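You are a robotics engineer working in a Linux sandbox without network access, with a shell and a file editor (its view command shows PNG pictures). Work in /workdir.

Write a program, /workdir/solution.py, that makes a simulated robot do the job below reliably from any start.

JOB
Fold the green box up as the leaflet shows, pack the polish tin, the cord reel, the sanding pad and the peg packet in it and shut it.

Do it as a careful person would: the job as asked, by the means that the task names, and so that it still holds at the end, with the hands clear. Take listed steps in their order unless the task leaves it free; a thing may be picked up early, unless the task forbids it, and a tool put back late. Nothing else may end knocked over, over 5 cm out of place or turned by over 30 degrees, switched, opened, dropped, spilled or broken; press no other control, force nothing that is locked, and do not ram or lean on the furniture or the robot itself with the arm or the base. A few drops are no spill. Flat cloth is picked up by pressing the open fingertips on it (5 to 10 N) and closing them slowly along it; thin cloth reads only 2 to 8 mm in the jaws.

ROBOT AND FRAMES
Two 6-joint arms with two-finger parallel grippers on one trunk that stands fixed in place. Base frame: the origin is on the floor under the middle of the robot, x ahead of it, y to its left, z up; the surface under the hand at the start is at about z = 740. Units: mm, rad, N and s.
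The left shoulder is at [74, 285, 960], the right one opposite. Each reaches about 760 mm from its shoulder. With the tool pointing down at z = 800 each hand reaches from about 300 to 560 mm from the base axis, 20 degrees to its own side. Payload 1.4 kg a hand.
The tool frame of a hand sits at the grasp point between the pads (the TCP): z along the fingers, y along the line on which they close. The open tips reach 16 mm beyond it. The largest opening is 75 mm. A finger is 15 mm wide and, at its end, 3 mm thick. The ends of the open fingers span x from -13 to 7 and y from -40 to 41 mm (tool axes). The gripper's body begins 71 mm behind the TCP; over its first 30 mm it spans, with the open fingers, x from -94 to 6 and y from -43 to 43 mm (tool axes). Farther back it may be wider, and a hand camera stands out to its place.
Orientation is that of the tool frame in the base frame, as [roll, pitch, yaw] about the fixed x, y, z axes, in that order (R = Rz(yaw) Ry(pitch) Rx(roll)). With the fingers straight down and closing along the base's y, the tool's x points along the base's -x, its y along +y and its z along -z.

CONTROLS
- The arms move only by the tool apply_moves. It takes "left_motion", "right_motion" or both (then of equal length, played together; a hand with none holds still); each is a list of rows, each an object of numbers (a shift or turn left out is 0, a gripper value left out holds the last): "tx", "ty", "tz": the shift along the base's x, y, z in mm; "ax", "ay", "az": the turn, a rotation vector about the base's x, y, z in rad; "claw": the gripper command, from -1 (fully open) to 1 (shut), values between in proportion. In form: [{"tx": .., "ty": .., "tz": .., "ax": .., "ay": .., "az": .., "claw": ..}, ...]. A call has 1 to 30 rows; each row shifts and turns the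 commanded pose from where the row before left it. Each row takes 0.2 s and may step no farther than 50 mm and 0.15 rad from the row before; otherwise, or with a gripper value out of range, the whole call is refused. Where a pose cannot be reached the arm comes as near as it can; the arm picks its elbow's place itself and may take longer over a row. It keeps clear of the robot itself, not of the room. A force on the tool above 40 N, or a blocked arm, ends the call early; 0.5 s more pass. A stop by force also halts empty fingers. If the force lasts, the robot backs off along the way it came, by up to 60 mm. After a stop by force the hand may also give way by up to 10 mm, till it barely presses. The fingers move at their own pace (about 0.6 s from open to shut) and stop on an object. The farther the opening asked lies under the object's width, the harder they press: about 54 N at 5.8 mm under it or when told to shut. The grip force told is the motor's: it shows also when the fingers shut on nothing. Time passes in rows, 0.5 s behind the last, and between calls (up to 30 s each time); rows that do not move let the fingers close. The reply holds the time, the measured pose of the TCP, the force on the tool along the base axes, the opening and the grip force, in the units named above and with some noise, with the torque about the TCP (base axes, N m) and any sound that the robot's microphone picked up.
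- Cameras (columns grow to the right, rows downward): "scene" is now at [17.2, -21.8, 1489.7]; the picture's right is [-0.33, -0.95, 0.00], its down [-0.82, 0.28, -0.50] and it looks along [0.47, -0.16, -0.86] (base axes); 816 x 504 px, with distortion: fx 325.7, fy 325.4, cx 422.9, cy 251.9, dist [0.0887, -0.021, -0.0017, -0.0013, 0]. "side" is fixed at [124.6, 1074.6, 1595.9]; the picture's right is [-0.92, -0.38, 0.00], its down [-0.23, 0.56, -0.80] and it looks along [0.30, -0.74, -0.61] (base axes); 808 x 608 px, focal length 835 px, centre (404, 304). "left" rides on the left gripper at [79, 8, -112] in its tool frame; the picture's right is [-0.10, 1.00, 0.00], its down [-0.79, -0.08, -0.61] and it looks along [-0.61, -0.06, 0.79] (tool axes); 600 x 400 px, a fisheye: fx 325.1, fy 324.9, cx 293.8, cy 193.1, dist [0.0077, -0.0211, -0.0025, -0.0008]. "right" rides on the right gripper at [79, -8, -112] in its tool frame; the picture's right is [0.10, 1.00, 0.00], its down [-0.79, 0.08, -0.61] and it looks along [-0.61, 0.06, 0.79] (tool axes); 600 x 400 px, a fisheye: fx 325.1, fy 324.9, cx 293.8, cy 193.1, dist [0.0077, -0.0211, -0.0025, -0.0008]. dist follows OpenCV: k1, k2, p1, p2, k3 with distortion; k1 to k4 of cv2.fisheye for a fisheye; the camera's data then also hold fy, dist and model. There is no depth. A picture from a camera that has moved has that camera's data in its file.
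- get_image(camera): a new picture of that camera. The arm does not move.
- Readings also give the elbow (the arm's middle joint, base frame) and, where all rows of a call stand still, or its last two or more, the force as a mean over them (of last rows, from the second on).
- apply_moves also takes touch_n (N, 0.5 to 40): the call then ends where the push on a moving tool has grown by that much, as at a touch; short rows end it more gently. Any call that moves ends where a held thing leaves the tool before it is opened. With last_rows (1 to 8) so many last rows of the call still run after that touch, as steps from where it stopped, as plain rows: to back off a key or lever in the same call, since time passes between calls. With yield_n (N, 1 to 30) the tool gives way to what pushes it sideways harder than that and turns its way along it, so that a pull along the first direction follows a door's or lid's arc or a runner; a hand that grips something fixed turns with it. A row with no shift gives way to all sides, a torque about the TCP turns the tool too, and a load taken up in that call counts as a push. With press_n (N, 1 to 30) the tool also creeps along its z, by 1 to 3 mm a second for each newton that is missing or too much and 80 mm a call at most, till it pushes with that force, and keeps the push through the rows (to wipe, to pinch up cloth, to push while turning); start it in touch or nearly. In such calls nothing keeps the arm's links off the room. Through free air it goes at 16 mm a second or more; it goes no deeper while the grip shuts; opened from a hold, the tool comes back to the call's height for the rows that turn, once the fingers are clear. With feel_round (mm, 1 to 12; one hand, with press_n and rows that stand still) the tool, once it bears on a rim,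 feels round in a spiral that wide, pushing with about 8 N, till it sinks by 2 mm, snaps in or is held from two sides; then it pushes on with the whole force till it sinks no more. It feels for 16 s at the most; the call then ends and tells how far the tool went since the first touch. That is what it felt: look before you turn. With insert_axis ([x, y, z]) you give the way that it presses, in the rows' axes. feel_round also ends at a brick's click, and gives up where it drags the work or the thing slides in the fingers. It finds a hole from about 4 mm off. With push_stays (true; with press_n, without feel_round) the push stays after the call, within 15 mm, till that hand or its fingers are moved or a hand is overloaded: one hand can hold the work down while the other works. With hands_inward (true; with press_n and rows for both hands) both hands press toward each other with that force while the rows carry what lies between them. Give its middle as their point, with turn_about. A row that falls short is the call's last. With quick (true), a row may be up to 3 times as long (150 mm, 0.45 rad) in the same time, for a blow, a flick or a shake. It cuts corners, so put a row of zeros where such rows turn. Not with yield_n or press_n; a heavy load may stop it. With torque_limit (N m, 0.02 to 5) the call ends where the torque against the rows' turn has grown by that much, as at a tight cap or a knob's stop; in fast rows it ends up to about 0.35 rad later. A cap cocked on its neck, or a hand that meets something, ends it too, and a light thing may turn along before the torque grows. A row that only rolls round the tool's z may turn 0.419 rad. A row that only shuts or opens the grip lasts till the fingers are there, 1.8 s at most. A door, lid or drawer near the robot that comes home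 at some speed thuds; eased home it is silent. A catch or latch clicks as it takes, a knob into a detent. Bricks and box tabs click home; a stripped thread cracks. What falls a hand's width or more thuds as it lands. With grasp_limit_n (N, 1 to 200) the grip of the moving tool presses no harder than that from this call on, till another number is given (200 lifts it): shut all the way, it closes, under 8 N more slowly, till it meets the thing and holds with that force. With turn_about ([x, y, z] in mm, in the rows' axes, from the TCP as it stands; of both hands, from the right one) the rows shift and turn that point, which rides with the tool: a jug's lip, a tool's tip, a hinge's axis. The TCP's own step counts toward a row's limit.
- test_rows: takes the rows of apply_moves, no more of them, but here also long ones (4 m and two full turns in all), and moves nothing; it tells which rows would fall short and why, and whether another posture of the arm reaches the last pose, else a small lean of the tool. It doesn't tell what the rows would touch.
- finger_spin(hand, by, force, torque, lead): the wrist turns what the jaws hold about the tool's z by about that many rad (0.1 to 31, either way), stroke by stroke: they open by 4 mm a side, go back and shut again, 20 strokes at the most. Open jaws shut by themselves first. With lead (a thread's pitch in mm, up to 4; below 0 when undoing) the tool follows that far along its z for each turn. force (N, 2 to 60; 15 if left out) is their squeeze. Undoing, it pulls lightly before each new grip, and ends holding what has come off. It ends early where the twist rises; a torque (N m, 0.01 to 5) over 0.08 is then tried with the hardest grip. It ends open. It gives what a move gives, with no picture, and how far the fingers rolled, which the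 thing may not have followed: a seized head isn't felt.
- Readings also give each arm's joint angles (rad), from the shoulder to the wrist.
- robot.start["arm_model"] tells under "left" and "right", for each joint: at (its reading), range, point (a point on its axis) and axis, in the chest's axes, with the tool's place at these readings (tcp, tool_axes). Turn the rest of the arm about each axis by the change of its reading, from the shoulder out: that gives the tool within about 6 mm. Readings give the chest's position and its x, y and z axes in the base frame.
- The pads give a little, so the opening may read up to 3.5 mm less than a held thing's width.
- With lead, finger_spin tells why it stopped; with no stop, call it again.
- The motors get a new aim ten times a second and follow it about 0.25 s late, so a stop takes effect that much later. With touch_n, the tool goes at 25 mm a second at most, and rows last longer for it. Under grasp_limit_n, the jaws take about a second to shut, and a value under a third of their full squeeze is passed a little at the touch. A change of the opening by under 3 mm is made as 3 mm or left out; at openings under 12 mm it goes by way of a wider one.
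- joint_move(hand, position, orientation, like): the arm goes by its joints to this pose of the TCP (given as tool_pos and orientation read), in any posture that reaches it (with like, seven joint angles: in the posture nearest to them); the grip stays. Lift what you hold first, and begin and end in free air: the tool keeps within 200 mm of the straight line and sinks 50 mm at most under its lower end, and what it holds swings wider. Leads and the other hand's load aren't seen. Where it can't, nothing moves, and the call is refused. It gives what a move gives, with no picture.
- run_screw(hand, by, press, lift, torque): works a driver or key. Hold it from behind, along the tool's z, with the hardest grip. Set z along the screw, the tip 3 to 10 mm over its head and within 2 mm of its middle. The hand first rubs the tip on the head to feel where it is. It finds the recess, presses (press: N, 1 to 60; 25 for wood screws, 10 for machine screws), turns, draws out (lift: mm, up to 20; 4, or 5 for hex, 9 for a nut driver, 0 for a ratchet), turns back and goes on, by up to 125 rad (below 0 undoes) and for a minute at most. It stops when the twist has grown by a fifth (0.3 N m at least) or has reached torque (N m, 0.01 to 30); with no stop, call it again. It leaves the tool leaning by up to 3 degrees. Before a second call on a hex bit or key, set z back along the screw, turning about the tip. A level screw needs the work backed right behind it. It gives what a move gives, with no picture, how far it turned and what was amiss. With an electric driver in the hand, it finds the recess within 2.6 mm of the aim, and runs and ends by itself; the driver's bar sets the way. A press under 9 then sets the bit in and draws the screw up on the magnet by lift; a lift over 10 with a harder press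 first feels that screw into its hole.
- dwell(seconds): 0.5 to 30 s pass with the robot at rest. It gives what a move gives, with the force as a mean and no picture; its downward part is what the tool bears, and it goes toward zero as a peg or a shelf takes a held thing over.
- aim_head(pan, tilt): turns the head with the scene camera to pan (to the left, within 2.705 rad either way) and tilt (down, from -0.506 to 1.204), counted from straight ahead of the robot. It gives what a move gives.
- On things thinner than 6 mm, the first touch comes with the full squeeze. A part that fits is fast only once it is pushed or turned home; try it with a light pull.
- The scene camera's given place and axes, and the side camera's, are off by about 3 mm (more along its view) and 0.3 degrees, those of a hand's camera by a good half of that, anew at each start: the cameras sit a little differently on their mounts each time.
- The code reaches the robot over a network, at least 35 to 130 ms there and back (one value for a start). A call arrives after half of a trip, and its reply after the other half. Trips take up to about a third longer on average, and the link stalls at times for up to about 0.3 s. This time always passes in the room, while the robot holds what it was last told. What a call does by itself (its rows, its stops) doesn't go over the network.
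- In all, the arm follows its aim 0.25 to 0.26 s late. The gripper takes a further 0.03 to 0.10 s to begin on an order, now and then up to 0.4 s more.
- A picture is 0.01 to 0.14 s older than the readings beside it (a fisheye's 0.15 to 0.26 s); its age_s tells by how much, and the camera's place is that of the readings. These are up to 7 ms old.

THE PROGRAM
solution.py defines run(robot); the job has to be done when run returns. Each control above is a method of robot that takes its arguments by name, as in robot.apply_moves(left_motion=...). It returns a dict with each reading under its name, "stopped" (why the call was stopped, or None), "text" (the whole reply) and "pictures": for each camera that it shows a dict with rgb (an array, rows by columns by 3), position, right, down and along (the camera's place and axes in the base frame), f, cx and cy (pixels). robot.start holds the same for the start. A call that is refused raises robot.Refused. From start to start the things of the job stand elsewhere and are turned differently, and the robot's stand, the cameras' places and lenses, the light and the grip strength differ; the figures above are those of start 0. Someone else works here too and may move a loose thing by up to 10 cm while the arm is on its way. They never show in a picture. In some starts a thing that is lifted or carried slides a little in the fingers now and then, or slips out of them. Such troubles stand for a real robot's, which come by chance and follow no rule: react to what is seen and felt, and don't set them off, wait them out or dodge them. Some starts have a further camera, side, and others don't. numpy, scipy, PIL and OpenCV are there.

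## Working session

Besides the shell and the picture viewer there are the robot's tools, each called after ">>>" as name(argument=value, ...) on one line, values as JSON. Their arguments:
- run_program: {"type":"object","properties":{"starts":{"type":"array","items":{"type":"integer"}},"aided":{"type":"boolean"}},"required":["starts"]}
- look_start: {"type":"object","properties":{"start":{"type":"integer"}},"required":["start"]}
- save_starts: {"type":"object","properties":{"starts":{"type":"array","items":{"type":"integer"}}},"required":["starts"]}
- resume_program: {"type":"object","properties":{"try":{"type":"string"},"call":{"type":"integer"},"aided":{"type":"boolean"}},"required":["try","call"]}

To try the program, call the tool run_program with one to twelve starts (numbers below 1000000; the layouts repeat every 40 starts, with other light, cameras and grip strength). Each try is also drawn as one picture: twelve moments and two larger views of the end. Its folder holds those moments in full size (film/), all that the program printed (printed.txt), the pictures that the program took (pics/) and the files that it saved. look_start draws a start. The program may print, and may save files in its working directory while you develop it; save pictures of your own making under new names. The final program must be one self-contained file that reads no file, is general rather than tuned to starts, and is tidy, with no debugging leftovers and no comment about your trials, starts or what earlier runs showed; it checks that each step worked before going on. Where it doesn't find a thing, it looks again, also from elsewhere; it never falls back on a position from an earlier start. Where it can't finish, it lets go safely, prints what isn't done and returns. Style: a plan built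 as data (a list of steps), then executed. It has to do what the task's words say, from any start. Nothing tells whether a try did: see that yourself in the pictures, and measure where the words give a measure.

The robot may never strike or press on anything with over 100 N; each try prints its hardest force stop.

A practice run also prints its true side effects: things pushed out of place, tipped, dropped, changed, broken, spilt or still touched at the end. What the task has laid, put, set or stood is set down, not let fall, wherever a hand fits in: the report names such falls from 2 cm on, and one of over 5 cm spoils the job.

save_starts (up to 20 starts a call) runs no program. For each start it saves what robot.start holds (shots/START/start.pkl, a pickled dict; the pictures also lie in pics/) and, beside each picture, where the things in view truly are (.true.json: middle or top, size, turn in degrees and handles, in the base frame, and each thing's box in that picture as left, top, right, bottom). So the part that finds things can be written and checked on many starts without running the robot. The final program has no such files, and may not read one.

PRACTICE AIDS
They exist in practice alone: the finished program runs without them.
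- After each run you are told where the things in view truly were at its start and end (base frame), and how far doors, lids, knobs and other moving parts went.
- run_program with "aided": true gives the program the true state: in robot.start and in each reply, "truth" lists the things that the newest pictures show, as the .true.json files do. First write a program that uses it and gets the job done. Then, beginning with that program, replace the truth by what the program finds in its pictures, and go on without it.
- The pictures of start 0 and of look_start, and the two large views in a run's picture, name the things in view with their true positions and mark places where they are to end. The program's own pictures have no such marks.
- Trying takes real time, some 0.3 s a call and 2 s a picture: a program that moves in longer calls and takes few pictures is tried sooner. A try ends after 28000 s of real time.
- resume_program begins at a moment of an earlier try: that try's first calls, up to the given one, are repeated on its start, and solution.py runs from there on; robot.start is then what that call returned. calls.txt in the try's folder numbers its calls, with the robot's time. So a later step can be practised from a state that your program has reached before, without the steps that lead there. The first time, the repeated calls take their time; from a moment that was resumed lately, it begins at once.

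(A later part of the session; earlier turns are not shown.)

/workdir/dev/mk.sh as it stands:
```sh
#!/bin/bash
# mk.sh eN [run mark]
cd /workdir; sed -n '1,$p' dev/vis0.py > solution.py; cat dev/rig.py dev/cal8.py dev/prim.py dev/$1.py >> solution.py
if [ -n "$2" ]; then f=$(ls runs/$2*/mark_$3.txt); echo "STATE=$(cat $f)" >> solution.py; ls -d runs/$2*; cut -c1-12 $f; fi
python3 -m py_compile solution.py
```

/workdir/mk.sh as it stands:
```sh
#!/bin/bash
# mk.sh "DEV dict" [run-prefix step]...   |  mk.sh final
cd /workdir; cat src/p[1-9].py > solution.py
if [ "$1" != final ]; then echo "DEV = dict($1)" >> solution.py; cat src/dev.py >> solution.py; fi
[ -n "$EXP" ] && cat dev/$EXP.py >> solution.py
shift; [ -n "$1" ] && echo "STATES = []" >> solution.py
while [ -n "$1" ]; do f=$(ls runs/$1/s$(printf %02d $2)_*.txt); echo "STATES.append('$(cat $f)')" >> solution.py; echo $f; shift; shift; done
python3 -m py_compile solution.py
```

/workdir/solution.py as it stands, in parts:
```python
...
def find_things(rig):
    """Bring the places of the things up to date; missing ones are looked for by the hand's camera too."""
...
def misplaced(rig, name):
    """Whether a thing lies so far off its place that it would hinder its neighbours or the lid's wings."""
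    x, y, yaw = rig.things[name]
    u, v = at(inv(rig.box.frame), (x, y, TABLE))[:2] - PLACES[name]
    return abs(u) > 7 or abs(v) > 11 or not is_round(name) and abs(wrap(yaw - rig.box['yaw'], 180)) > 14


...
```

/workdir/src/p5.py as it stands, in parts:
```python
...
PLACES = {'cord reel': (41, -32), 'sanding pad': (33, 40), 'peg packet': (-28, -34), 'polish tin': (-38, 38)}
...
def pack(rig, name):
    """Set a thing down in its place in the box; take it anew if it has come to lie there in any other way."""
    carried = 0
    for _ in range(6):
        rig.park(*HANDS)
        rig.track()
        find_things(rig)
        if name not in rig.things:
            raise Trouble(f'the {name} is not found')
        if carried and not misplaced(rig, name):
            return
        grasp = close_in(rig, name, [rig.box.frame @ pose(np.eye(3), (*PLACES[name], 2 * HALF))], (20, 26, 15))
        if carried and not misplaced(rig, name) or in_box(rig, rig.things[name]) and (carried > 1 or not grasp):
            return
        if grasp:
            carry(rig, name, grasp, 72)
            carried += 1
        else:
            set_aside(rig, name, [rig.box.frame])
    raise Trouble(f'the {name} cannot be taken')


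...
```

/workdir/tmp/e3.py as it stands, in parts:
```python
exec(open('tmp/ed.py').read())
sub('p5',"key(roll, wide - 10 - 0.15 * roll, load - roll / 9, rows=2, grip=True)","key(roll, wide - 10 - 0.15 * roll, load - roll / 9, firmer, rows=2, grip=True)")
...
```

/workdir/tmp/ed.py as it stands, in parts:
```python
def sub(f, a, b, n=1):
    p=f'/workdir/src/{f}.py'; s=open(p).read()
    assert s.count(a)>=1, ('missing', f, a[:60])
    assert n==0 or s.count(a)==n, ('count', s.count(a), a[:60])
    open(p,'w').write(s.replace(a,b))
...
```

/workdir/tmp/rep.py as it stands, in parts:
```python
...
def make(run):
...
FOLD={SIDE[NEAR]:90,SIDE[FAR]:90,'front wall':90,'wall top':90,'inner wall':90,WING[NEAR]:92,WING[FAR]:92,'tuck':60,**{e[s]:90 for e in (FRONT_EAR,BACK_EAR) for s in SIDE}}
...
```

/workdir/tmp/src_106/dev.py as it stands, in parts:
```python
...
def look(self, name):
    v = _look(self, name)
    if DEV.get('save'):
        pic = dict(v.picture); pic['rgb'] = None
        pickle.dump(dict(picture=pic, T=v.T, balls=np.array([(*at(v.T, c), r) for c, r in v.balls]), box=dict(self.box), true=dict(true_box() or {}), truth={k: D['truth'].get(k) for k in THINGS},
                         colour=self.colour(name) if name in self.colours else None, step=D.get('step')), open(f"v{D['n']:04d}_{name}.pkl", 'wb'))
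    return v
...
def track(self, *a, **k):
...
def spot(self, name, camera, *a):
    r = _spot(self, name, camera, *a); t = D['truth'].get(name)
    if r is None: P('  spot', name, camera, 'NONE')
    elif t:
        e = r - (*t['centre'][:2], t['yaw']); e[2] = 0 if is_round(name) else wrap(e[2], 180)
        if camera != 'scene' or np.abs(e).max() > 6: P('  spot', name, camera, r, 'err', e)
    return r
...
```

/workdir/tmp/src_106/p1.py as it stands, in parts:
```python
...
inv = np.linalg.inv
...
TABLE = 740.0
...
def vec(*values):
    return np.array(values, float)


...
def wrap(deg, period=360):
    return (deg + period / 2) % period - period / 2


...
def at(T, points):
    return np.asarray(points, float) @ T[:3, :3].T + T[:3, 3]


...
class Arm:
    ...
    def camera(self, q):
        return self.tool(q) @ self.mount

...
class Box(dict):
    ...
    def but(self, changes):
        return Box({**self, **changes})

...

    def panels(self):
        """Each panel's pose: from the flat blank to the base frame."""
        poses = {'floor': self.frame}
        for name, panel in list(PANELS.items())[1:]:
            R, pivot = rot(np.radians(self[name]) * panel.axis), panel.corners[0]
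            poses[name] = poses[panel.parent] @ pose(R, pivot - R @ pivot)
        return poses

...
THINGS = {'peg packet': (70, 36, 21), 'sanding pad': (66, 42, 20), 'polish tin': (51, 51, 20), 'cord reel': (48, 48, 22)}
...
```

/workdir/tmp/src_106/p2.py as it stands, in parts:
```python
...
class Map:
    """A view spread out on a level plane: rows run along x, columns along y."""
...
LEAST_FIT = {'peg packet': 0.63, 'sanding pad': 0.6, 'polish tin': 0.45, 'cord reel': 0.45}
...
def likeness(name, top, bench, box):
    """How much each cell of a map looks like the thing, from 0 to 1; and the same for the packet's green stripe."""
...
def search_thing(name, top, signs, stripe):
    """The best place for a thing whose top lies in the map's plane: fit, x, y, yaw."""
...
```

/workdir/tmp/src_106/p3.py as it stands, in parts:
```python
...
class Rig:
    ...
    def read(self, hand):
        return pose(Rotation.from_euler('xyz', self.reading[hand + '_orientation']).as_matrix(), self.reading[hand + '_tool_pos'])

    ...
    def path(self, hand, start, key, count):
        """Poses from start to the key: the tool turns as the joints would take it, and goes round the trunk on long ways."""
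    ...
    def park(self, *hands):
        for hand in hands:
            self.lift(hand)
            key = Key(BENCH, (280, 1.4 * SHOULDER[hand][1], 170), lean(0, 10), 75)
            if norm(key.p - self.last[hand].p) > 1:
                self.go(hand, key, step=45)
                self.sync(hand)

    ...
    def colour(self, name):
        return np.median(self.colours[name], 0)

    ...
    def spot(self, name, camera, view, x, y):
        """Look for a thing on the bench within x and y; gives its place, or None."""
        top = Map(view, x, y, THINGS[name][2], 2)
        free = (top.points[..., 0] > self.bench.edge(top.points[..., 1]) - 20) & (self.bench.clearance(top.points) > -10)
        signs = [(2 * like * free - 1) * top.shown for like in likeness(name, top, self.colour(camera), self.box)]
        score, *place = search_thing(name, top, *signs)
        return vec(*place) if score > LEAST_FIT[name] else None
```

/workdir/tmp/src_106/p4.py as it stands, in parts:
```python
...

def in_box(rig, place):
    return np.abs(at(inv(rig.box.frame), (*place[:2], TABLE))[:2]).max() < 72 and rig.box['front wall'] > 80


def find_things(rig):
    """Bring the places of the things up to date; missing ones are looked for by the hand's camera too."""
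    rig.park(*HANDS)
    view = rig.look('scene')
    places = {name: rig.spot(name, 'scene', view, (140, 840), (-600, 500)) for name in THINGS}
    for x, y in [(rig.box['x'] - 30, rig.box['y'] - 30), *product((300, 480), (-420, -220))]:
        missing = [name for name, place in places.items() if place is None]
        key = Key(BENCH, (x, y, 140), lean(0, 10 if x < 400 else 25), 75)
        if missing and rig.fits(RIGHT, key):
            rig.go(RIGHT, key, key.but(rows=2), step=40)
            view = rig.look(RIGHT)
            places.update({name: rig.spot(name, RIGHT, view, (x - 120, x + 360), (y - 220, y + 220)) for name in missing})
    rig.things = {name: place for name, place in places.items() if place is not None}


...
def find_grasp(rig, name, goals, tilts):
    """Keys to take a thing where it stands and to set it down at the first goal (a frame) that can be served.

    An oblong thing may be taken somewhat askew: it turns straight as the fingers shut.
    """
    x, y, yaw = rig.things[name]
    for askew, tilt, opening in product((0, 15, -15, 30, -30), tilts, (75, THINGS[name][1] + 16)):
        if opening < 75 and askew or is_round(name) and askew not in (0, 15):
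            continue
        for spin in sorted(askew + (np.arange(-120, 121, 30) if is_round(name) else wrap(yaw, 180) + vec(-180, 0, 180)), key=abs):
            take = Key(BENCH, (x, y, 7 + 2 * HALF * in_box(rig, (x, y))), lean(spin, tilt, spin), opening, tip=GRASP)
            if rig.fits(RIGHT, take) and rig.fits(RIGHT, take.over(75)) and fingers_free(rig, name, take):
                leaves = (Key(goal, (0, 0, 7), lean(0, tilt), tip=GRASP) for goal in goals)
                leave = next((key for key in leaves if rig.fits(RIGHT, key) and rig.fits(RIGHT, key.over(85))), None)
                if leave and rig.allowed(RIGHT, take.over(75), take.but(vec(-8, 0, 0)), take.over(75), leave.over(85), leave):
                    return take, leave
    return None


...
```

```bash
cd /workdir && nproc && cat > tmp/rep2.py <<'E'
exec(open('tmp/rep.py').read().split("if __name__")[0])
from multiprocessing import Pool
def job(run):
    out=[run]; rig,fs=make(run)
    allp=sorted(glob.glob(f'runs/{run}/pics/*.png'),key=lambda f:int(os.path.basename(f).split('_')[0]))
    # pairs of consecutive scene pictures (track, find_things) late in the run
    num=lambda f:int(os.path.basename(f).split('_')[0])
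    late=[b for a,b in zip(allp,allp[1:]) if 'scene' in a and 'scene' in b and num(b)==num(a)+1 and num(b)>num(allp[-1])-170]
    rig.box=rig.box.but(dict(x=383,y=10,yaw=0,**FOLD))
    for f in late[:12]:
        rig.queue=[f,f]
        try: rig.track()
        except Trouble: continue
        view=rig.look('scene'); b=rig.box; line=f'  {num(f)} '
        for name in THINGS:
            top = Map(view, (b['x']-110,b['x']+110),(b['y']-110,b['y']+110), THINGS[name][2], 2)
            signs = [(2 * like - 1) * top.shown for like in likeness(name, top, rig.colour('scene'), rig.box)]
            r=search_thing(name, top, *signs); uv=at(inv(b.frame),(*r[1:3],TABLE))[:2]-PLACES[name]
            line+=f'{name[:3]} {r[0]:.2f} ({uv[0]:4.0f},{uv[1]:4.0f},{wrap(r[3]-b["yaw"],180):4.0f}) | '
        out.append(line)
    return '\n'.join(out)
with Pool(6) as p:
    for o in p.imap(job,sorted(os.path.basename(d) for d in glob.glob('runs/106_start*') if os.path.isdir(d))): print(o)
E
time OMP_NUM_THREADS=1 python3 tmp/rep2.py
```

```text
2
106_start201
  701 peg 0.09 ( -73, -26,  89) | san 0.03 (-141,  70,  47) | pol 0.02 ( -17,  31,  -1) | cor 0.00 (-120, -45,  -1) | 
  714 peg 0.09 ( -73, -28,  89) | san 0.03 (-141,  70,  47) | pol 0.04 ( -13,  33,  -1) | cor 0.86 (  -2,  -3,  -1) | 
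  715 peg 0.09 ( -73, -32,  89) | san 0.03 (-141,  70,  47) | pol 0.04 ( -13,  33,  -1) | cor 0.85 (  -2,  -3,  -1) | 
  716 peg 0.09 ( -73, -32,  89) | san 0.03 (-141,  70,  47) | pol 0.04 ( -13,  31,  -1) | cor 0.86 (  -2,  -3,  -1) | 
  728 peg 0.25 (  55,  67,   2) | san 0.79 (   6,  -3,   5) | pol 0.03 ( -13,  31,  -1) | cor 0.85 (  -2,  -3,  -1) | 
  729 peg 0.25 (  55,  67,   2) | san 0.79 (   6,  -3,   5) | pol 0.03 ( -13,  31,  -1) | cor 0.85 (  -2,  -3,  -1) | 
  730 peg 0.25 (  55,  67,   2) | san 0.79 (   6,  -3,   5) | pol 0.03 ( -13,  31,  -1) | cor 0.85 (  -2,  -3,  -1) | 
  738 peg 0.25 (  55,  65,   2) | san 0.80 (   6,  -3,   5) | pol 0.03 ( -13,  31,  -1) | cor 0.85 (  -2,  -3,  -1) | 
  751 peg 0.71 (   1,  -1,  -4) | san 0.80 (   6,  -3,   5) | pol 0.04 ( -14,  29,  -1) | cor 0.86 (  -2,  -3,  -1) | 
  756 peg 0.71 (   1,  -1,  -4) | san 0.80 (   6,  -3,   5) | pol 0.04 ( -14,  31,  -1) | cor 0.86 (  -2,  -3,  -1) | 
  771 peg 0.73 (   1,  -1,  -4) | san 0.80 (   6,  -3,   5) | pol 0.58 (   3,  -3,  -1) | cor 0.86 (  -2,  -3,  -1) | 
106_start202
  798 peg 0.13 ( -70, 101,  89) | san 0.03 (-140,  71,  47) | pol 0.02 ( -16,  31,  -1) | cor 0.00 (-121, -44,  -1) | 
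  810 peg 0.13 ( -70,  97,  88) | san 0.05 ( -22, -70, -32) | pol 0.02 ( -14,  31,  -2) | cor 0.85 (  -2,  -1,  -2) | 
  811 peg 0.12 ( -71,  91,  88) | san 0.05 ( -20, -66, -47) | pol 0.02 ( -16,  29,  -2) | cor 0.85 (  -2,  -1,  -2) | 
  812 peg 0.13 ( -70, 101,  88) | san 0.06 ( -20, -70, -32) | pol 0.02 ( -16,  29,  -2) | cor 0.85 (  -2,  -1,  -2) | 
  824 peg 0.17 (  57,  63,  -2) | san 0.82 (   2,   1,   4) | pol 0.02 ( -12,  33,  -2) | cor 0.85 (  -2,  -1,  -2) | 
  825 peg 0.16 (  57,  63,  -2) | san 0.82 (   2,   1,   4) | pol 0.02 ( -18,  30,  -2) | cor 0.85 (  -2,  -1,  -2) | 
  826 peg 0.17 (  57,  63,  -2) | san 0.82 (   2,   1,   4) | pol 0.02 ( -18,  30,  -2) | cor 0.85 (  -2,  -1,  -2) | 
  838 peg 0.68 (   3,  -7,  -5) | san 0.82 (   2,   1,   4) | pol 0.02 ( -18,  30,  -2) | cor 0.86 (  -2,  -1,  -2) | 
  839 peg 0.68 (   3,  -7,  -5) | san 0.83 (   2,   1,   4) | pol 0.02 ( -31,   6,  -2) | cor 0.86 (  -2,  -1,  -2) | 
  840 peg 0.68 (   3,  -7,  -5) | san 0.82 (   2,   1,   4) | pol 0.02 ( -31,   6,  -2) | cor 0.86 (  -2,  -1,  -2) | 
  853 peg 0.70 (   3,  -7,  -5) | san 0.83 (   2,   1,   4) | pol 0.89 (   3,  -3,  -2) | cor 0.86 (  -2,  -1,  -2) | 
106_start203
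  715 peg 0.08 ( -71, -35, -89) | san 0.03 (-144,  67,  55) | pol 0.02 ( 105,  37,   1) | cor 0.00 (-118, -47,   1) | 
  727 peg 0.09 ( -71, -25, -89) | san 0.03 (-144,  67,  49) | pol 0.02 ( 103,  37,   1) | cor 0.87 (  -5,   2,   1) | 
  728 peg 0.09 ( -72,  53, -89) | san 0.03 (-144,  67,  49) | pol 0.03 ( 105,  37,   1) | cor 0.87 (  -5,   2,   1) | 
  729 peg 0.09 ( -71, -35, -89) | san 0.03 (-144,  67,  49) | pol 0.02 ( 105,  37,   1) | cor 0.87 (  -5,   0,   1) | 
  742 peg 0.21 (  52,  64,   1) | san 0.77 (   3,   0,   7) | pol 0.02 ( -32,   3,   1) | cor 0.87 (  -5,   0,   1) | 
  743 peg 0.21 (  54,  64,   1) | san 0.77 (   3,   0,   7) | pol 0.02 ( -29,-105,   1) | cor 0.87 (  -5,   0,   1) | 
  744 peg 0.21 (  54,  68,   1) | san 0.77 (   1,   0,   4) | pol 0.02 ( -31,-103,   1) | cor 0.87 (  -5,   0,   1) | 
  757 peg 0.61 (   0,   2,  -2) | san 0.77 (   3,   0,   4) | pol 0.03 ( -31,-103,   1) | cor 0.88 (  -5,   0,   1) | 
  762 peg 0.62 (   0,   2,  -2) | san 0.77 (   1,   0,   7) | pol 0.02 ( -31,-101,   1) | cor 0.88 (  -5,   0,   1) | 
  780 peg 0.69 (   0,   4,  -2) | san 0.77 (   0,   0,   7) | pol 0.83 (  -4,  -1,   1) | cor 0.88 (  -5,   0,   1) | 
106_start204
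  784 peg 0.10 ( -72,  15,  90) | san 0.03 (-142,  69,  48) | pol 0.03 ( -11,  34,  -0) | cor 0.00 (-120, -45,  -0) | 
  797 peg 0.09 (  54,   4,   3) | san 0.03 (-144,-149, -54) | pol 0.02 ( 103,  35,  -0) | cor 0.85 (  -7,  -0,  -0) | 
  798 peg 0.10 ( -72,  77,  89) | san 0.03 (-144,-149, -55) | pol 0.02 ( 103,  35,  -1) | cor 0.85 (  -7,  -2,  -1) | 
  799 peg 0.11 ( -72, -13,  89) | san 0.03 (-144,-149, -46) | pol 0.02 ( 105,  35,  -1) | cor 0.85 (  -7,  -2,  -1) | 
  812 peg 0.21 (  52,  72,  -1) | san 0.81 (  -3,  -2,   2) | pol 0.02 ( 107,  35,  -1) | cor 0.86 (  -7,  -2,  -1) | 
  813 peg 0.22 (  52,  66,  -1) | san 0.80 (  -3,  -2,   2) | pol 0.03 ( 107,  35,  -1) | cor 0.86 (  -7,  -2,  -1) | 
  814 peg 0.21 (  52,  70,  -0) | san 0.80 (  -1,  -2,   3) | pol 0.02 ( -29,-105,  -0) | cor 0.86 (  -7,  -2,  -0) | 
  827 peg 0.55 (  -4,   0,  -4) | san 0.80 (  -1,  -2,   2) | pol 0.03 ( -32, -77,  -1) | cor 0.85 (  -7,  -2,  -1) | 
  832 peg 0.55 (  -4,   0,  -4) | san 0.80 (  -3,  -2,   2) | pol 0.03 ( -33,-103,  -1) | cor 0.86 (  -7,  -2,  -1) | 
  846 peg 0.56 (  -4,   0,  -3) | san 0.81 (  -1,  -2,   3) | pol 0.69 (  -2,  -2,  -0) | cor 0.86 (  -7,  -2,  -0) | 
106_start205
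  724 peg 0.08 ( -75, -30,  88) | san 0.03 (-139,  72,  52) | pol 0.02 ( -13,  28,  -2) | cor 0.00 (-122, -43,  -2) | 
  736 peg 0.08 ( -75, -30,  88) | san 0.03 (-147,-145, -56) | pol 0.03 ( -13,  28,  -2) | cor 0.85 (  -6,  -1,  -2) | 
  744 peg 0.06 (  90, 130,  -2) | san 0.03 (-147,-145, -56) | pol 0.03 ( -13,  28,  -2) | cor 0.85 (  -6,  -1,  -2) | 
  756 peg 0.20 (  53,  59,  -2) | san 0.82 (   1,  -3,   1) | pol 0.02 ( -13,  28,  -2) | cor 0.85 (  -6,  -1,  -2) | 
  757 peg 0.20 (  53,  61,  -2) | san 0.81 (   3,  -3,   1) | pol 0.03 ( -15,  28,  -2) | cor 0.85 (  -6,  -1,  -2) | 
  758 peg 0.20 (  53,  67,  -2) | san 0.81 (   3,  -3,   1) | pol 0.02 ( -13,  28,  -2) | cor 0.85 (  -6,  -1,  -2) | 
  770 peg 0.65 (   5,   1,  -8) | san 0.82 (   3,  -3,   1) | pol 0.02 ( -15,  28,  -2) | cor 0.89 (  -4,  -2,  -2) | 
  776 peg 0.64 (   5,   1,  -8) | san 0.82 (   3,  -3,   1) | pol 0.02 ( -17,  28,  -2) | cor 0.89 (  -4,  -2,  -2) | 
  777 peg 0.64 (   7,   1,  -8) | san 0.82 (   1,  -3,   1) | pol 0.02 ( -13,  28,  -2) | cor 0.88 (  -4,  -2,  -2) | 
  781 peg 0.64 (   7,   1,  -8) | san 0.82 (   1,  -3,   1) | pol 0.03 ( -15,  28,  -2) | cor 0.89 (  -4,  -2,  -2) | 
  782 peg 0.64 (   5,   1,  -8) | san 0.82 (   1,  -3,   1) | pol 0.02 ( -15,  28,  -2) | cor 0.89 (  -4,  -2,  -2) | 
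  787 peg 0.65 (   7,   1,  -8) | san 0.82 (   3,  -3,   1) | pol 0.02 ( -15,  28,  -2) | cor 0.88 (  -4,  -2,  -2) | 
106_start206
  759 peg 0.08 ( -72,   1, -89) | san 0.03 (-144,  67,  55) | pol 0.04 ( -19,  29,   1) | cor 0.00 (-118, -47,   1) | 
  771 peg 0.05 (  91, 132,   0) | san 0.03 (-144,  67,  54) | pol 0.05 ( -14,  30,   0) | cor 0.87 (  -7,  -2,   0) | 
  779 peg 0.05 (  83, 132,   0) | san 0.03 (-144,  67,  54) | pol 0.06 ( -14,  30,   0) | cor 0.86 (  -7,  -2,   0) | 
  792 peg 0.25 (  54,  68,   3) | san 0.79 (   1,  -4,   6) | pol 0.04 ( -16,  30,   0) | cor 0.87 (  -7,  -2,   0) | 
  793 peg 0.25 (  54,  62,   3) | san 0.79 (   1,  -4,   6) | pol 0.05 ( -14,  30,   0) | cor 0.87 (  -7,  -2,   0) | 
  794 peg 0.24 (  54,  62,   3) | san 0.79 (   1,  -4,   6) | pol 0.05 ( -14,  30,   0) | cor 0.87 (  -7,  -2,   0) | 
  806 peg 0.69 (   2,   4,  -3) | san 0.79 (   1,  -4,   6) | pol 0.05 ( -16,  30,   0) | cor 0.88 (  -7,  -2,   0) | 
  807 peg 0.69 (   2,   2,  -3) | san 0.79 (   1,  -4,   6) | pol 0.05 ( -16,  30,   0) | cor 0.88 (  -7,  -2,   0) | 
  808 peg 0.68 (   2,   4,  -3) | san 0.79 (   1,  -4,   6) | pol 0.05 ( -16,  30,   0) | cor 0.88 (  -7,  -2,   0) | 
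  821 peg 0.71 (   2,   2,  -3) | san 0.80 (   1,  -4,   6) | pol 0.77 (  -4,  -4,   0) | cor 0.88 (  -7,  -2,   0) | 
106_start207
  761 peg 0.05 (  87, 130,  -2) | san 0.03 (-139,  72,  46) | pol 0.05 ( -10,  34,  -2) | cor 0.00 (-122, -43,  -2) | 
  773 peg 0.09 ( -73,  16,  88) | san 0.03 (-139,  72,  46) | pol 0.04 ( -13,  30,  -2) | cor 0.84 (  -4,  -3,  -2) | 
  774 peg 0.09 ( -75, -30,  88) | san 0.03 (-139,  72,  46) | pol 0.04 ( -13,  30,  -2) | cor 0.84 (  -2,  -3,  -2) | 
  775 peg 0.09 ( -72,  28,  88) | san 0.03 (-139,  72,  46) | pol 0.04 ( -15,  30,  -2) | cor 0.84 (  -2,  -4,  -2) | 
  787 peg 0.18 (  47,  59,  -2) | san 0.78 (  -2,  -3,   4) | pol 0.04 ( -13,  30,  -2) | cor 0.84 (  -2,  -4,  -2) | 
  788 peg 0.19 (  47,  59,  -2) | san 0.78 (  -2,  -3,   4) | pol 0.04 ( -11,  32,  -2) | cor 0.84 (  -2,  -4,  -2) | 
  789 peg 0.19 (  47,  59,  -2) | san 0.78 (  -2,  -3,   4) | pol 0.04 ( -11,  32,  -2) | cor 0.84 (  -2,  -4,  -2) | 
  802 peg 0.18 (  49,  59,  -2) | san 0.78 (  -2,  -3,   4) | pol 0.04 ( -13,  30,  -2) | cor 0.84 (  -2,  -4,  -2) | 
  814 peg 0.70 (   0, -11,  -5) | san 0.78 (  -2,  -3,   4) | pol 0.05 ( -33, -75,  -2) | cor 0.84 (  -2,  -4,  -2) | 
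  815 peg 0.70 (   0, -11,  -5) | san 0.78 (  -6,  -5,   4) | pol 0.05 ( -33, -73,  -2) | cor 0.84 (  -2,  -4,  -2) | 
  816 peg 0.70 (   0, -11,  -5) | san 0.78 (  -6,  -5,   4) | pol 0.05 ( -33, -75,  -2) | cor 0.84 (  -2,  -4,  -2) | 
  829 peg 0.71 (   0,  -9,  -5) | san 0.76 (  -2,  -3,   4) | pol 0.61 (   1,  -7,  -2) | cor 0.84 (  -2,  -4,  -2) | 
106_start208
  664 peg 0.11 ( -71,  73,  89) | san 0.03 (-142,  69,  44) | pol 0.02 ( -31,   5,  -1) | cor 0.00 (-120, -45,  -1) | 
  677 peg 0.11 ( -71,  72,  89) | san 0.03 (-141,  70,  44) | pol 0.02 ( -29,   9,  -1) | cor 0.85 (  -5,  -1,  -1) | 
  678 peg 0.12 ( -71,  72,  89) | san 0.03 (-141,  70,  44) | pol 0.02 ( -29,   9,  -1) | cor 0.86 (  -5,  -1,  -1) | 
  679 peg 0.10 ( -71,  74,  89) | san 0.03 (-141,  70,  44) | pol 0.02 ( -31,   9,  -1) | cor 0.85 (  -6,  -1,  -1) | 
  700 peg 0.25 (  53,  66,  -1) | san 0.79 (  -2,  -2,   2) | pol 0.02 ( -23,  27,  -1) | cor 0.85 (  -4,  -1,  -1) | 
  701 peg 0.25 (  53,  66,  -1) | san 0.79 (  -0,  -3,   2) | pol 0.02 ( -23,  27,  -1) | cor 0.85 (  -4,  -3,  -1) | 
  702 peg 0.25 (  55,  70,   5) | san 0.79 (  -2,  -2,   2) | pol 0.02 ( -23,  27,  -1) | cor 0.86 (  -4,  -1,  -1) | 
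  715 peg 0.68 (   1,  -6,  -4) | san 0.78 (  -0,  -3,   2) | pol 0.02 ( -29, -77,  -1) | cor 0.85 (  -6,  -3,  -1) | 
  716 peg 0.69 (   1,  -6,  -4) | san 0.79 (  -2,  -2,   2) | pol 0.02 ( 105,  35,  -1) | cor 0.85 (  -4,  -3,  -1) | 
  717 peg 0.69 (   1,  -6,  -4) | san 0.78 (  -2,  -2,   2) | pol 0.02 ( -25,  27,  -1) | cor 0.85 (  -4,  -3,  -1) | 
  729 peg 0.73 (   1,  -6,  -4) | san 0.79 (  -0,  -2,   2) | pol 0.47 (   1,  -3,  -1) | cor 0.85 (  -6,  -3,  -1) | 
106_start209
  769 peg 0.08 ( -69,  68,  84) | san 0.03 (-131,  79,  42) | pol 0.02 ( -34, -73,  -6) | cor 0.00 (-127, -37,  -6) | 
  782 peg 0.09 ( -78, -21,  84) | san 0.03 (-131,  79,  42) | pol 0.02 ( -34, -75,  -6) | cor 0.85 (  -2,  -2,  -6) | 
  783 peg 0.09 ( -70,  62,  84) | san 0.03 (-131,  79,  42) | pol 0.02 ( -34, -73,  -6) | cor 0.86 (  -2,  -2,  -6) | 
  784 peg 0.09 ( -68,  76,  84) | san 0.03 (-131,  79,  42) | pol 0.02 ( -28, -73,  -6) | cor 0.86 (  -2,  -2,  -6) | 
  797 peg 0.24 (  53,  62,  -6) | san 0.79 (  -1,  -3,  -0) | pol 0.02 ( -34, -73,  -6) | cor 0.85 (  -2,  -2,  -6) | 
  798 peg 0.24 (  51,  62,  -6) | san 0.79 (  -1,  -3,  -0) | pol 0.02 ( -34, -75,  -6) | cor 0.86 (  -2,  -2,  -6) | 
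  799 peg 0.24 (  53,  62,  -6) | san 0.79 (  -1,  -3,  -0) | pol 0.02 ( -36, -76,  -6) | cor 0.86 (  -2,  -2,  -6) | 
  812 peg 0.68 (   2,  -3,  -3) | san 0.79 (  -1,  -3,  -0) | pol 0.03 ( -34, -73,  -6) | cor 0.86 (  -2,  -2,  -6) | 
  813 peg 0.69 (   4,  -6,  -3) | san 0.79 (  -1,  -3,  -0) | pol 0.03 ( -34, -75,  -6) | cor 0.86 (  -2,  -2,  -6) | 
  814 peg 0.69 (   2,  -3,  -3) | san 0.79 (  -1,  -3,  -0) | pol 0.03 ( -34, -75,  -6) | cor 0.86 (  -2,  -2,  -6) | 
  828 peg 0.69 (   2,  -3,  -3) | san 0.77 (  -1,  -3,  -0) | pol 0.93 (   6,  -2,  -6) | cor 0.86 (  -2,  -2,  -6) | 
106_start210
  704 peg 0.08 ( -74, -27,  89) | san 0.03 (-140,  71,  47) | pol 0.02 ( 108,  34,  -1) | cor 0.00 (-121, -44,  -1) | 
  717 peg 0.06 (  49,   1,   1) | san 0.03 (-140,  71,  46) | pol 0.02 ( -72, -37,  -2) | cor 0.85 (  -2,  -1,  -2) | 
  718 peg 0.09 ( -71,  61,  88) | san 0.03 (-140,  71,  46) | pol 0.02 ( 104,  32,  -2) | cor 0.85 (  -2,  -1,  -2) | 
  719 peg 0.09 ( -71,  77,  88) | san 0.03 (-140,  71,  46) | pol 0.03 ( 106,  34,  -2) | cor 0.84 (  -2,  -1,  -2) | 
  731 peg 0.25 (  55,  63,  -2) | san 0.78 (   6,  -1,   4) | pol 0.02 ( -72, -35,  -2) | cor 0.85 (  -2,  -1,  -2) | 
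  732 peg 0.24 (  53,  61,  -2) | san 0.78 (   6,  -1,   4) | pol 0.02 ( 104,  34,  -2) | cor 0.85 (  -2,  -1,  -2) | 
  733 peg 0.23 (  53,  63,  -2) | san 0.79 (   6,  -1,   4) | pol 0.03 ( 104,  34,  -2) | cor 0.84 (  -2,  -1,  -2) | 
  746 peg 0.68 (   5,   1,  -5) | san 0.79 (   6,  -1,   4) | pol 0.02 ( 116,  34,  -2) | cor 0.86 (  -2,  -1,  -2) | 
  747 peg 0.68 (   5,   1,  -5) | san 0.78 (   6,  -1,   4) | pol 0.03 ( 116,  34,  -2) | cor 0.86 (  -2,  -1,  -2) | 
  748 peg 0.68 (   5,   1,  -5) | san 0.78 (   6,  -1,   4) | pol 0.03 ( 104,  34,  -2) | cor 0.86 (  -2,  -1,  -2) | 
  761 peg 0.71 (   5,   1,  -5) | san 0.78 (   8,  -1,   4) | pol 0.86 (   7,  -3,  -2) | cor 0.86 (  -2,  -1,  -2) | 
106_start215
  836 peg 0.09 ( -72,  35, -90) | san 0.03 (-144,  67,  48) | pol 0.02 ( -22,  28,   0) | cor 0.00 (-119, -46,   0) | 
  849 peg 0.09 ( -72,  36, -90) | san 0.03 (-143,  68,  54) | pol 0.02 ( -16,  30,   0) | cor 0.86 (  -5,  -2,   0) | 
  850 peg 0.09 ( -72,  32, -90) | san 0.03 (-143,  68,  54) | pol 0.02 ( -16,  28,   0) | cor 0.86 (  -5,  -2,   0) | 
  851 peg 0.09 ( -72, -34, -90) | san 0.03 (-143,  68,  54) | pol 0.02 ( -16,  28,   0) | cor 0.86 (  -5,  -2,   0) | 
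  863 peg 0.19 (  50,  62,   0) | san 0.78 (  -1,  -2,   3) | pol 0.04 ( -20,  28,   0) | cor 0.86 (  -5,  -2,   0) | 
  864 peg 0.19 (  50,  62,   0) | san 0.78 (  -1,  -2,   3) | pol 0.05 ( -20,  28,   0) | cor 0.86 (  -5,  -2,   0) | 
  865 peg 0.19 (  50,  62,   0) | san 0.78 (  -1,  -2,   3) | pol 0.04 ( -20,  28,   0) | cor 0.86 (  -5,  -2,   0) | 
  878 peg 0.66 (   0,  -2,  -3) | san 0.78 (  -1,  -2,   3) | pol 0.04 ( -22,  28,   0) | cor 0.86 (  -5,  -2,   0) | 
  879 peg 0.66 (   0,  -2,  -3) | san 0.77 (  -1,  -2,   3) | pol 0.04 ( -22,  28,   0) | cor 0.86 (  -5,  -2,   0) | 
  880 peg 0.66 (   0,  -2,  -3) | san 0.78 (  -1,  -2,   3) | pol 0.04 ( -22,  28,   0) | cor 0.86 (  -5,  -2,   0) | 
  893 peg 0.70 (   0,  -0,  -3) | san 0.77 (  -1,  -2,   3) | pol 0.79 (  -6,  -2,   0) | cor 0.86 (  -5,  -2,   0) | 
106_start235
  682 peg 0.06 (  92, 132,   0) | san 0.03 (-143,  68,  48) | pol 0.03 ( -12,  32,   0) | cor 0.00 (-119, -46,   0) | 
  695 peg 0.06 (  92, 132,   0) | san 0.03 ( -21, -72, -30) | pol 0.03 ( -12,  30,   0) | cor 0.84 (   1,  -2,   0) | 
  696 peg 0.06 (  92, 132,   0) | san 0.04 ( -19, -72, -30) | pol 0.03 ( 106,  36,   0) | cor 0.84 (   1,  -2,   0) | 
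  697 peg 0.06 (  92, 132,   0) | san 0.03 (-142,-151, -54) | pol 0.04 ( 106,  36,   0) | cor 0.84 (   1,  -2,   0) | 
  709 peg 0.21 (  58,  70,   0) | san 0.82 (   7,  -2,   3) | pol 0.04 ( -16,  30,   0) | cor 0.84 (   1,  -2,   0) | 
  710 peg 0.21 (  56,  72,   0) | san 0.82 (   7,  -2,   3) | pol 0.04 ( -16,  30,   0) | cor 0.84 (   1,  -2,   0) | 
  711 peg 0.21 (  58,  68,   0) | san 0.82 (   7,  -2,   3) | pol 0.04 ( -16,  30,   0) | cor 0.84 (   1,  -2,   0) | 
  724 peg 0.68 (   4, -10,  -3) | san 0.81 (   7,  -2,   3) | pol 0.03 ( -14,  32,   0) | cor 0.85 (   1,  -2,   0) | 
  730 peg 0.67 (   4, -10,  -3) | san 0.82 (   7,  -2,   3) | pol 0.04 ( -16,  30,   0) | cor 0.85 (   1,  -2,   0) | 
  731 peg 0.67 (   4, -10,  -3) | san 0.82 (   7,  -2,   3) | pol 0.04 ( -12,  32,   0) | cor 0.85 (   1,  -2,   0) | 
  737 peg 0.67 (   4, -10,  -3) | san 0.82 (   7,  -2,   3) | pol 0.03 ( -16,  30,   0) | cor 0.85 (   1,  -2,   0) | 
  738 peg 0.67 (   4, -10,  -3) | san 0.81 (   7,  -2,   3) | pol 0.04 ( -16,  30,   0) | cor 0.85 (   1,  -2,   0) | 
real	0m23.531s
user	0m45.275s
sys	0m0.366s
```

```bash
cd /workdir && sed -n '/^class Box/,/def panels/p' src/p1.py && cat > tmp/e1.py <<'E'
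exec(open('tmp/ed.py').read())
sub('p4','''def in_box(rig, place):
    return np.abs(at(inv(rig.box.frame), (*place[:2], TABLE))[:2]).max() < 72 and rig.box['front wall'] > 80


''','')
sub('p4','''    """Bring the places of the things up to date; missing ones are looked for by the hand's camera too."""
    rig.park(*HANDS)
    view = rig.look('scene')
    places = {name: rig.spot(name, 'scene', view, (140, 840), (-600, 500)) for name in THINGS}
''','''    """Bring the places of the things up to date: look in the box, then on the bench, then with the hand's camera."""
    rig.park(*HANDS)
    view, around = rig.look('scene'), [rig.box[axis] + vec(-110, 110) for axis in 'xy']
    places = {name: rig.spot(name, 'scene', view, *around) for name in THINGS}
    for name, place in places.items():
        if place is None or not rig.box.holds(place):
            places[name] = rig.spot(name, 'scene', view, (140, 840), (-600, 500))
''')
sub('p4','in_box(rig, (x, y))','rig.box.holds((x, y))')
sub('p5','in_box(rig, rig.things[name])','rig.box.holds(rig.things[name])')
sub('p3','''        """Look for a thing on the bench within x and y; gives its place, or None."""''','''        """Look for a thing within x and y; gives its place, or None. In the box, its walls hide and shade a part of it."""''')
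sub('p3','score > LEAST_FIT[name] else','score > LEAST_FIT[name] - 0.18 * self.box.holds(place) else')
sub('p1','''    def panels(self''','''    def holds(self, place):
        """Whether a place lies between the walls, once they stand."""
        return self['front wall'] > 80 and np.abs(at(inv(self.frame), (*place[:2], TABLE))[:2]).max() < 72

    def panels(self''')
E
python3 tmp/e1.py; grep -n "in_box" src/*.py; sed -n '/^class Box/,/def place/p' src/p1.py
```

```text
class Box(dict):
    """Where the box stands (x, y, yaw) and how far each panel is folded."""

    def __missing__(self, name):
        return 0.0

    def but(self, changes):
        return Box({**self, **changes})

    @property
    def frame(self):
        return BENCH @ flat(self['x'], self['y'], self['yaw'])

    def panels(self):
class Box(dict):
    """Where the box stands (x, y, yaw) and how far each panel is folded."""

    def __missing__(self, name):
        return 0.0

    def but(self, changes):
        return Box({**self, **changes})

    @property
    def frame(self):
        return BENCH @ flat(self['x'], self['y'], self['yaw'])

    def holds(self, place):
        """Whether a place lies between the walls, once they stand."""
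        return self['front wall'] > 80 and np.abs(at(inv(self.frame), (*place[:2], TABLE))[:2]).max() < 72

    def panels(self):
        """Each panel's pose: from the flat blank to the base frame."""
        poses = {'floor': self.frame}
        for name, panel in list(PANELS.items())[1:]:
            R, pivot = rot(np.radians(self[name]) * panel.axis), panel.corners[0]
            poses[name] = poses[panel.parent] @ pose(R, pivot - R @ pivot)
        return poses

    def outlines(self):
        return [at(T, PANELS[name].corners) for name, T in self.panels().items()]

    def place(self, index, points):
```

```bash
cd /workdir && cat > tmp/rep3.py <<'E'
exec(open('tmp/rep.py').read().split("if __name__")[0])
for run,ns in (('106_start235',(682,710,724,730)),('106_start205',(724,757,770,776)),('106_start204',(827,846)),('106_start208',(729,))):
    rig,fs=make(run); rig.box=rig.box.but(dict(x=383,y=10,yaw=0,**FOLD))
    for n in ns:
        f=f'runs/{run}/pics/{n}_scene.png'; rig.queue=[f,f]; rig.track(); find_things(rig)
        print(run,n,{k[:3]:(v.round(),bool(rig.box.holds(v)),bool(misplaced(rig,k))) for k,v in rig.things.items()})
E
python3 tmp/rep3.py; ./mk.sh final; python3 tmp/fake.py "((385,10,0),)" | tail -5; ./mk.sh final; python3 -c "import ast;ast.parse(open('solution.py').read())"; wc solution.py; diff <(cat tmp/src_106/p{1,2,3,4,5,9}.py) <(cat src/p{1,2,3,4,5,9}.py) | head -60
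```

```text
106_start235 682 {'peg': (array([ 346., -286.,    0.]), False, True), 'san': (array([ 558., -286.,    0.]), False, True), 'pol': (array([ 436., -286.,    0.]), False, True), 'cor': (array([ 496., -344.,    0.]), False, True)}
106_start235 710 {'peg': (array([ 346., -286.,    0.]), False, True), 'san': (array([426.,  46.,   3.]), True, False), 'pol': (array([ 436., -286.,    0.]), False, True), 'cor': (array([428., -26.,   0.]), True, False)}
106_start235 724 {'peg': (array([362., -35.,  -3.]), True, False), 'san': (array([426.,  47.,   3.]), True, False), 'pol': (array([ 436., -286.,    0.]), False, True), 'cor': (array([428., -25.,   0.]), True, False)}
106_start235 730 {'peg': (array([362., -35.,  -3.]), True, False), 'san': (array([426.,  47.,   3.]), True, False), 'pol': (array([ 436., -286.,    0.]), False, True), 'cor': (array([428., -25.,   0.]), True, False)}
106_start205 724 {'peg': (array([ 434., -286.,    0.]), False, True), 'san': (array([ 558., -288.,    0.]), False, True), 'pol': (array([ 568., -392.,    0.]), False, True), 'cor': (array([ 504., -344.,    0.]), False, True)}
106_start205 757 {'peg': (array([ 434., -286.,    0.]), False, True), 'san': (array([417.,  50.,   3.]), True, False), 'pol': (array([ 568., -392.,    0.]), False, True), 'cor': (array([419., -20.,   0.]), True, False)}
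106_start205 770 {'peg': (array([361., -22.,  -6.]), True, False), 'san': (array([417.,  50.,   3.]), True, False), 'pol': (array([ 568., -392.,    0.]), False, True), 'cor': (array([421., -20.,   0.]), True, False)}
106_start205 776 {'peg': (array([361., -22.,  -6.]), True, False), 'san': (array([417.,  50.,   3.]), True, False), 'pol': (array([ 568., -392.,    0.]), False, True), 'cor': (array([421., -20.,   0.]), True, False)}
106_start204 827 {'peg': (array([365., -25.,  -3.]), True, False), 'san': (array([427.,  45.,   3.]), True, False), 'pol': (array([ 400., -290.,    0.]), False, True), 'cor': (array([431., -25.,   0.]), True, True)}
106_start204 846 {'peg': (array([364., -26.,  -3.]), True, False), 'san': (array([426.,  46.,   3.]), True, False), 'pol': (array([356.,  44.,   0.]), True, False), 'cor': (array([430., -24.,   0.]), True, True)}
106_start208 729 {'peg': (array([347., -23.,  -3.]), True, False), 'san': (array([403.,  53.,   3.]), True, False), 'pol': (array([335.,  49.,   0.]), True, False), 'cor': (array([411., -17.,   0.]), True, False)}
(385, 10, 0) time 716
     ('raise one side', 'l') -34.8 joint 5 [-66. -40. 100.]
     ('raise the other side', 'l') -30.1 joint 5 [ 86. -40.   4.]
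 1911 11792 91186 solution.py
245a246,249
>     def holds(self, place):
>         """Whether a place lies between the walls, once they stand."""
>         return self['front wall'] > 80 and np.abs(at(inv(self.frame), (*place[:2], TABLE))[:2]).max() < 72
> 
903c907
<         """Look for a thing on the bench within x and y; gives its place, or None."""
---
>         """Look for a thing within x and y; gives its place, or None. In the box, its walls hide and shade a part of it."""
908c912
<         return vec(*place) if score > LEAST_FIT[name] else None
---
>         return vec(*place) if score > LEAST_FIT[name] - 0.18 * self.box.holds(place) else None
1128,1131d1131
< def in_box(rig, place):
<     return np.abs(at(inv(rig.box.frame), (*place[:2], TABLE))[:2]).max() < 72 and rig.box['front wall'] > 80
< 
< 
1133c1133
<     """Bring the places of the things up to date; missing ones are looked for by the hand's camera too."""
---
>     """Bring the places of the things up to date: look in the box, then on the bench, then with the hand's camera."""
1135,1136c1135,1139
<     view = rig.look('scene')
<     places = {name: rig.spot(name, 'scene', view, (140, 840), (-600, 500)) for name in THINGS}
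---
>     view, around = rig.look('scene'), [rig.box[axis] + vec(-110, 110) for axis in 'xy']
>     places = {name: rig.spot(name, 'scene', view, *around) for name in THINGS}
>     for name, place in places.items():
>         if place is None or not rig.box.holds(place):
>             places[name] = rig.spot(name, 'scene', view, (140, 840), (-600, 500))
1171c1174
<             take = Key(BENCH, (x, y, 7 + 2 * HALF * in_box(rig, (x, y))), lean(spin, tilt, spin), opening, tip=GRASP)
---
>             take = Key(BENCH, (x, y, 7 + 2 * HALF * rig.box.holds((x, y))), lean(spin, tilt, spin), opening, tip=GRASP)
1704c1707
<         if carried and not misplaced(rig, name) or in_box(rig, rig.things[name]) and (carried > 1 or not grasp):
---
>         if carried and not misplaced(rig, name) or rig.box.holds(rig.things[name]) and (carried > 1 or not grasp):
```

```bash
cd /workdir && mkdir -p tmp/src_107 && cp src/*.py tmp/src_107/ && cp solution.py tmp/solution_107.py && ls runs | grep -E "start(245|275|211|212|213|214|216|217|218|219|220|221)\b"; echo checked
```

```text
checked
```

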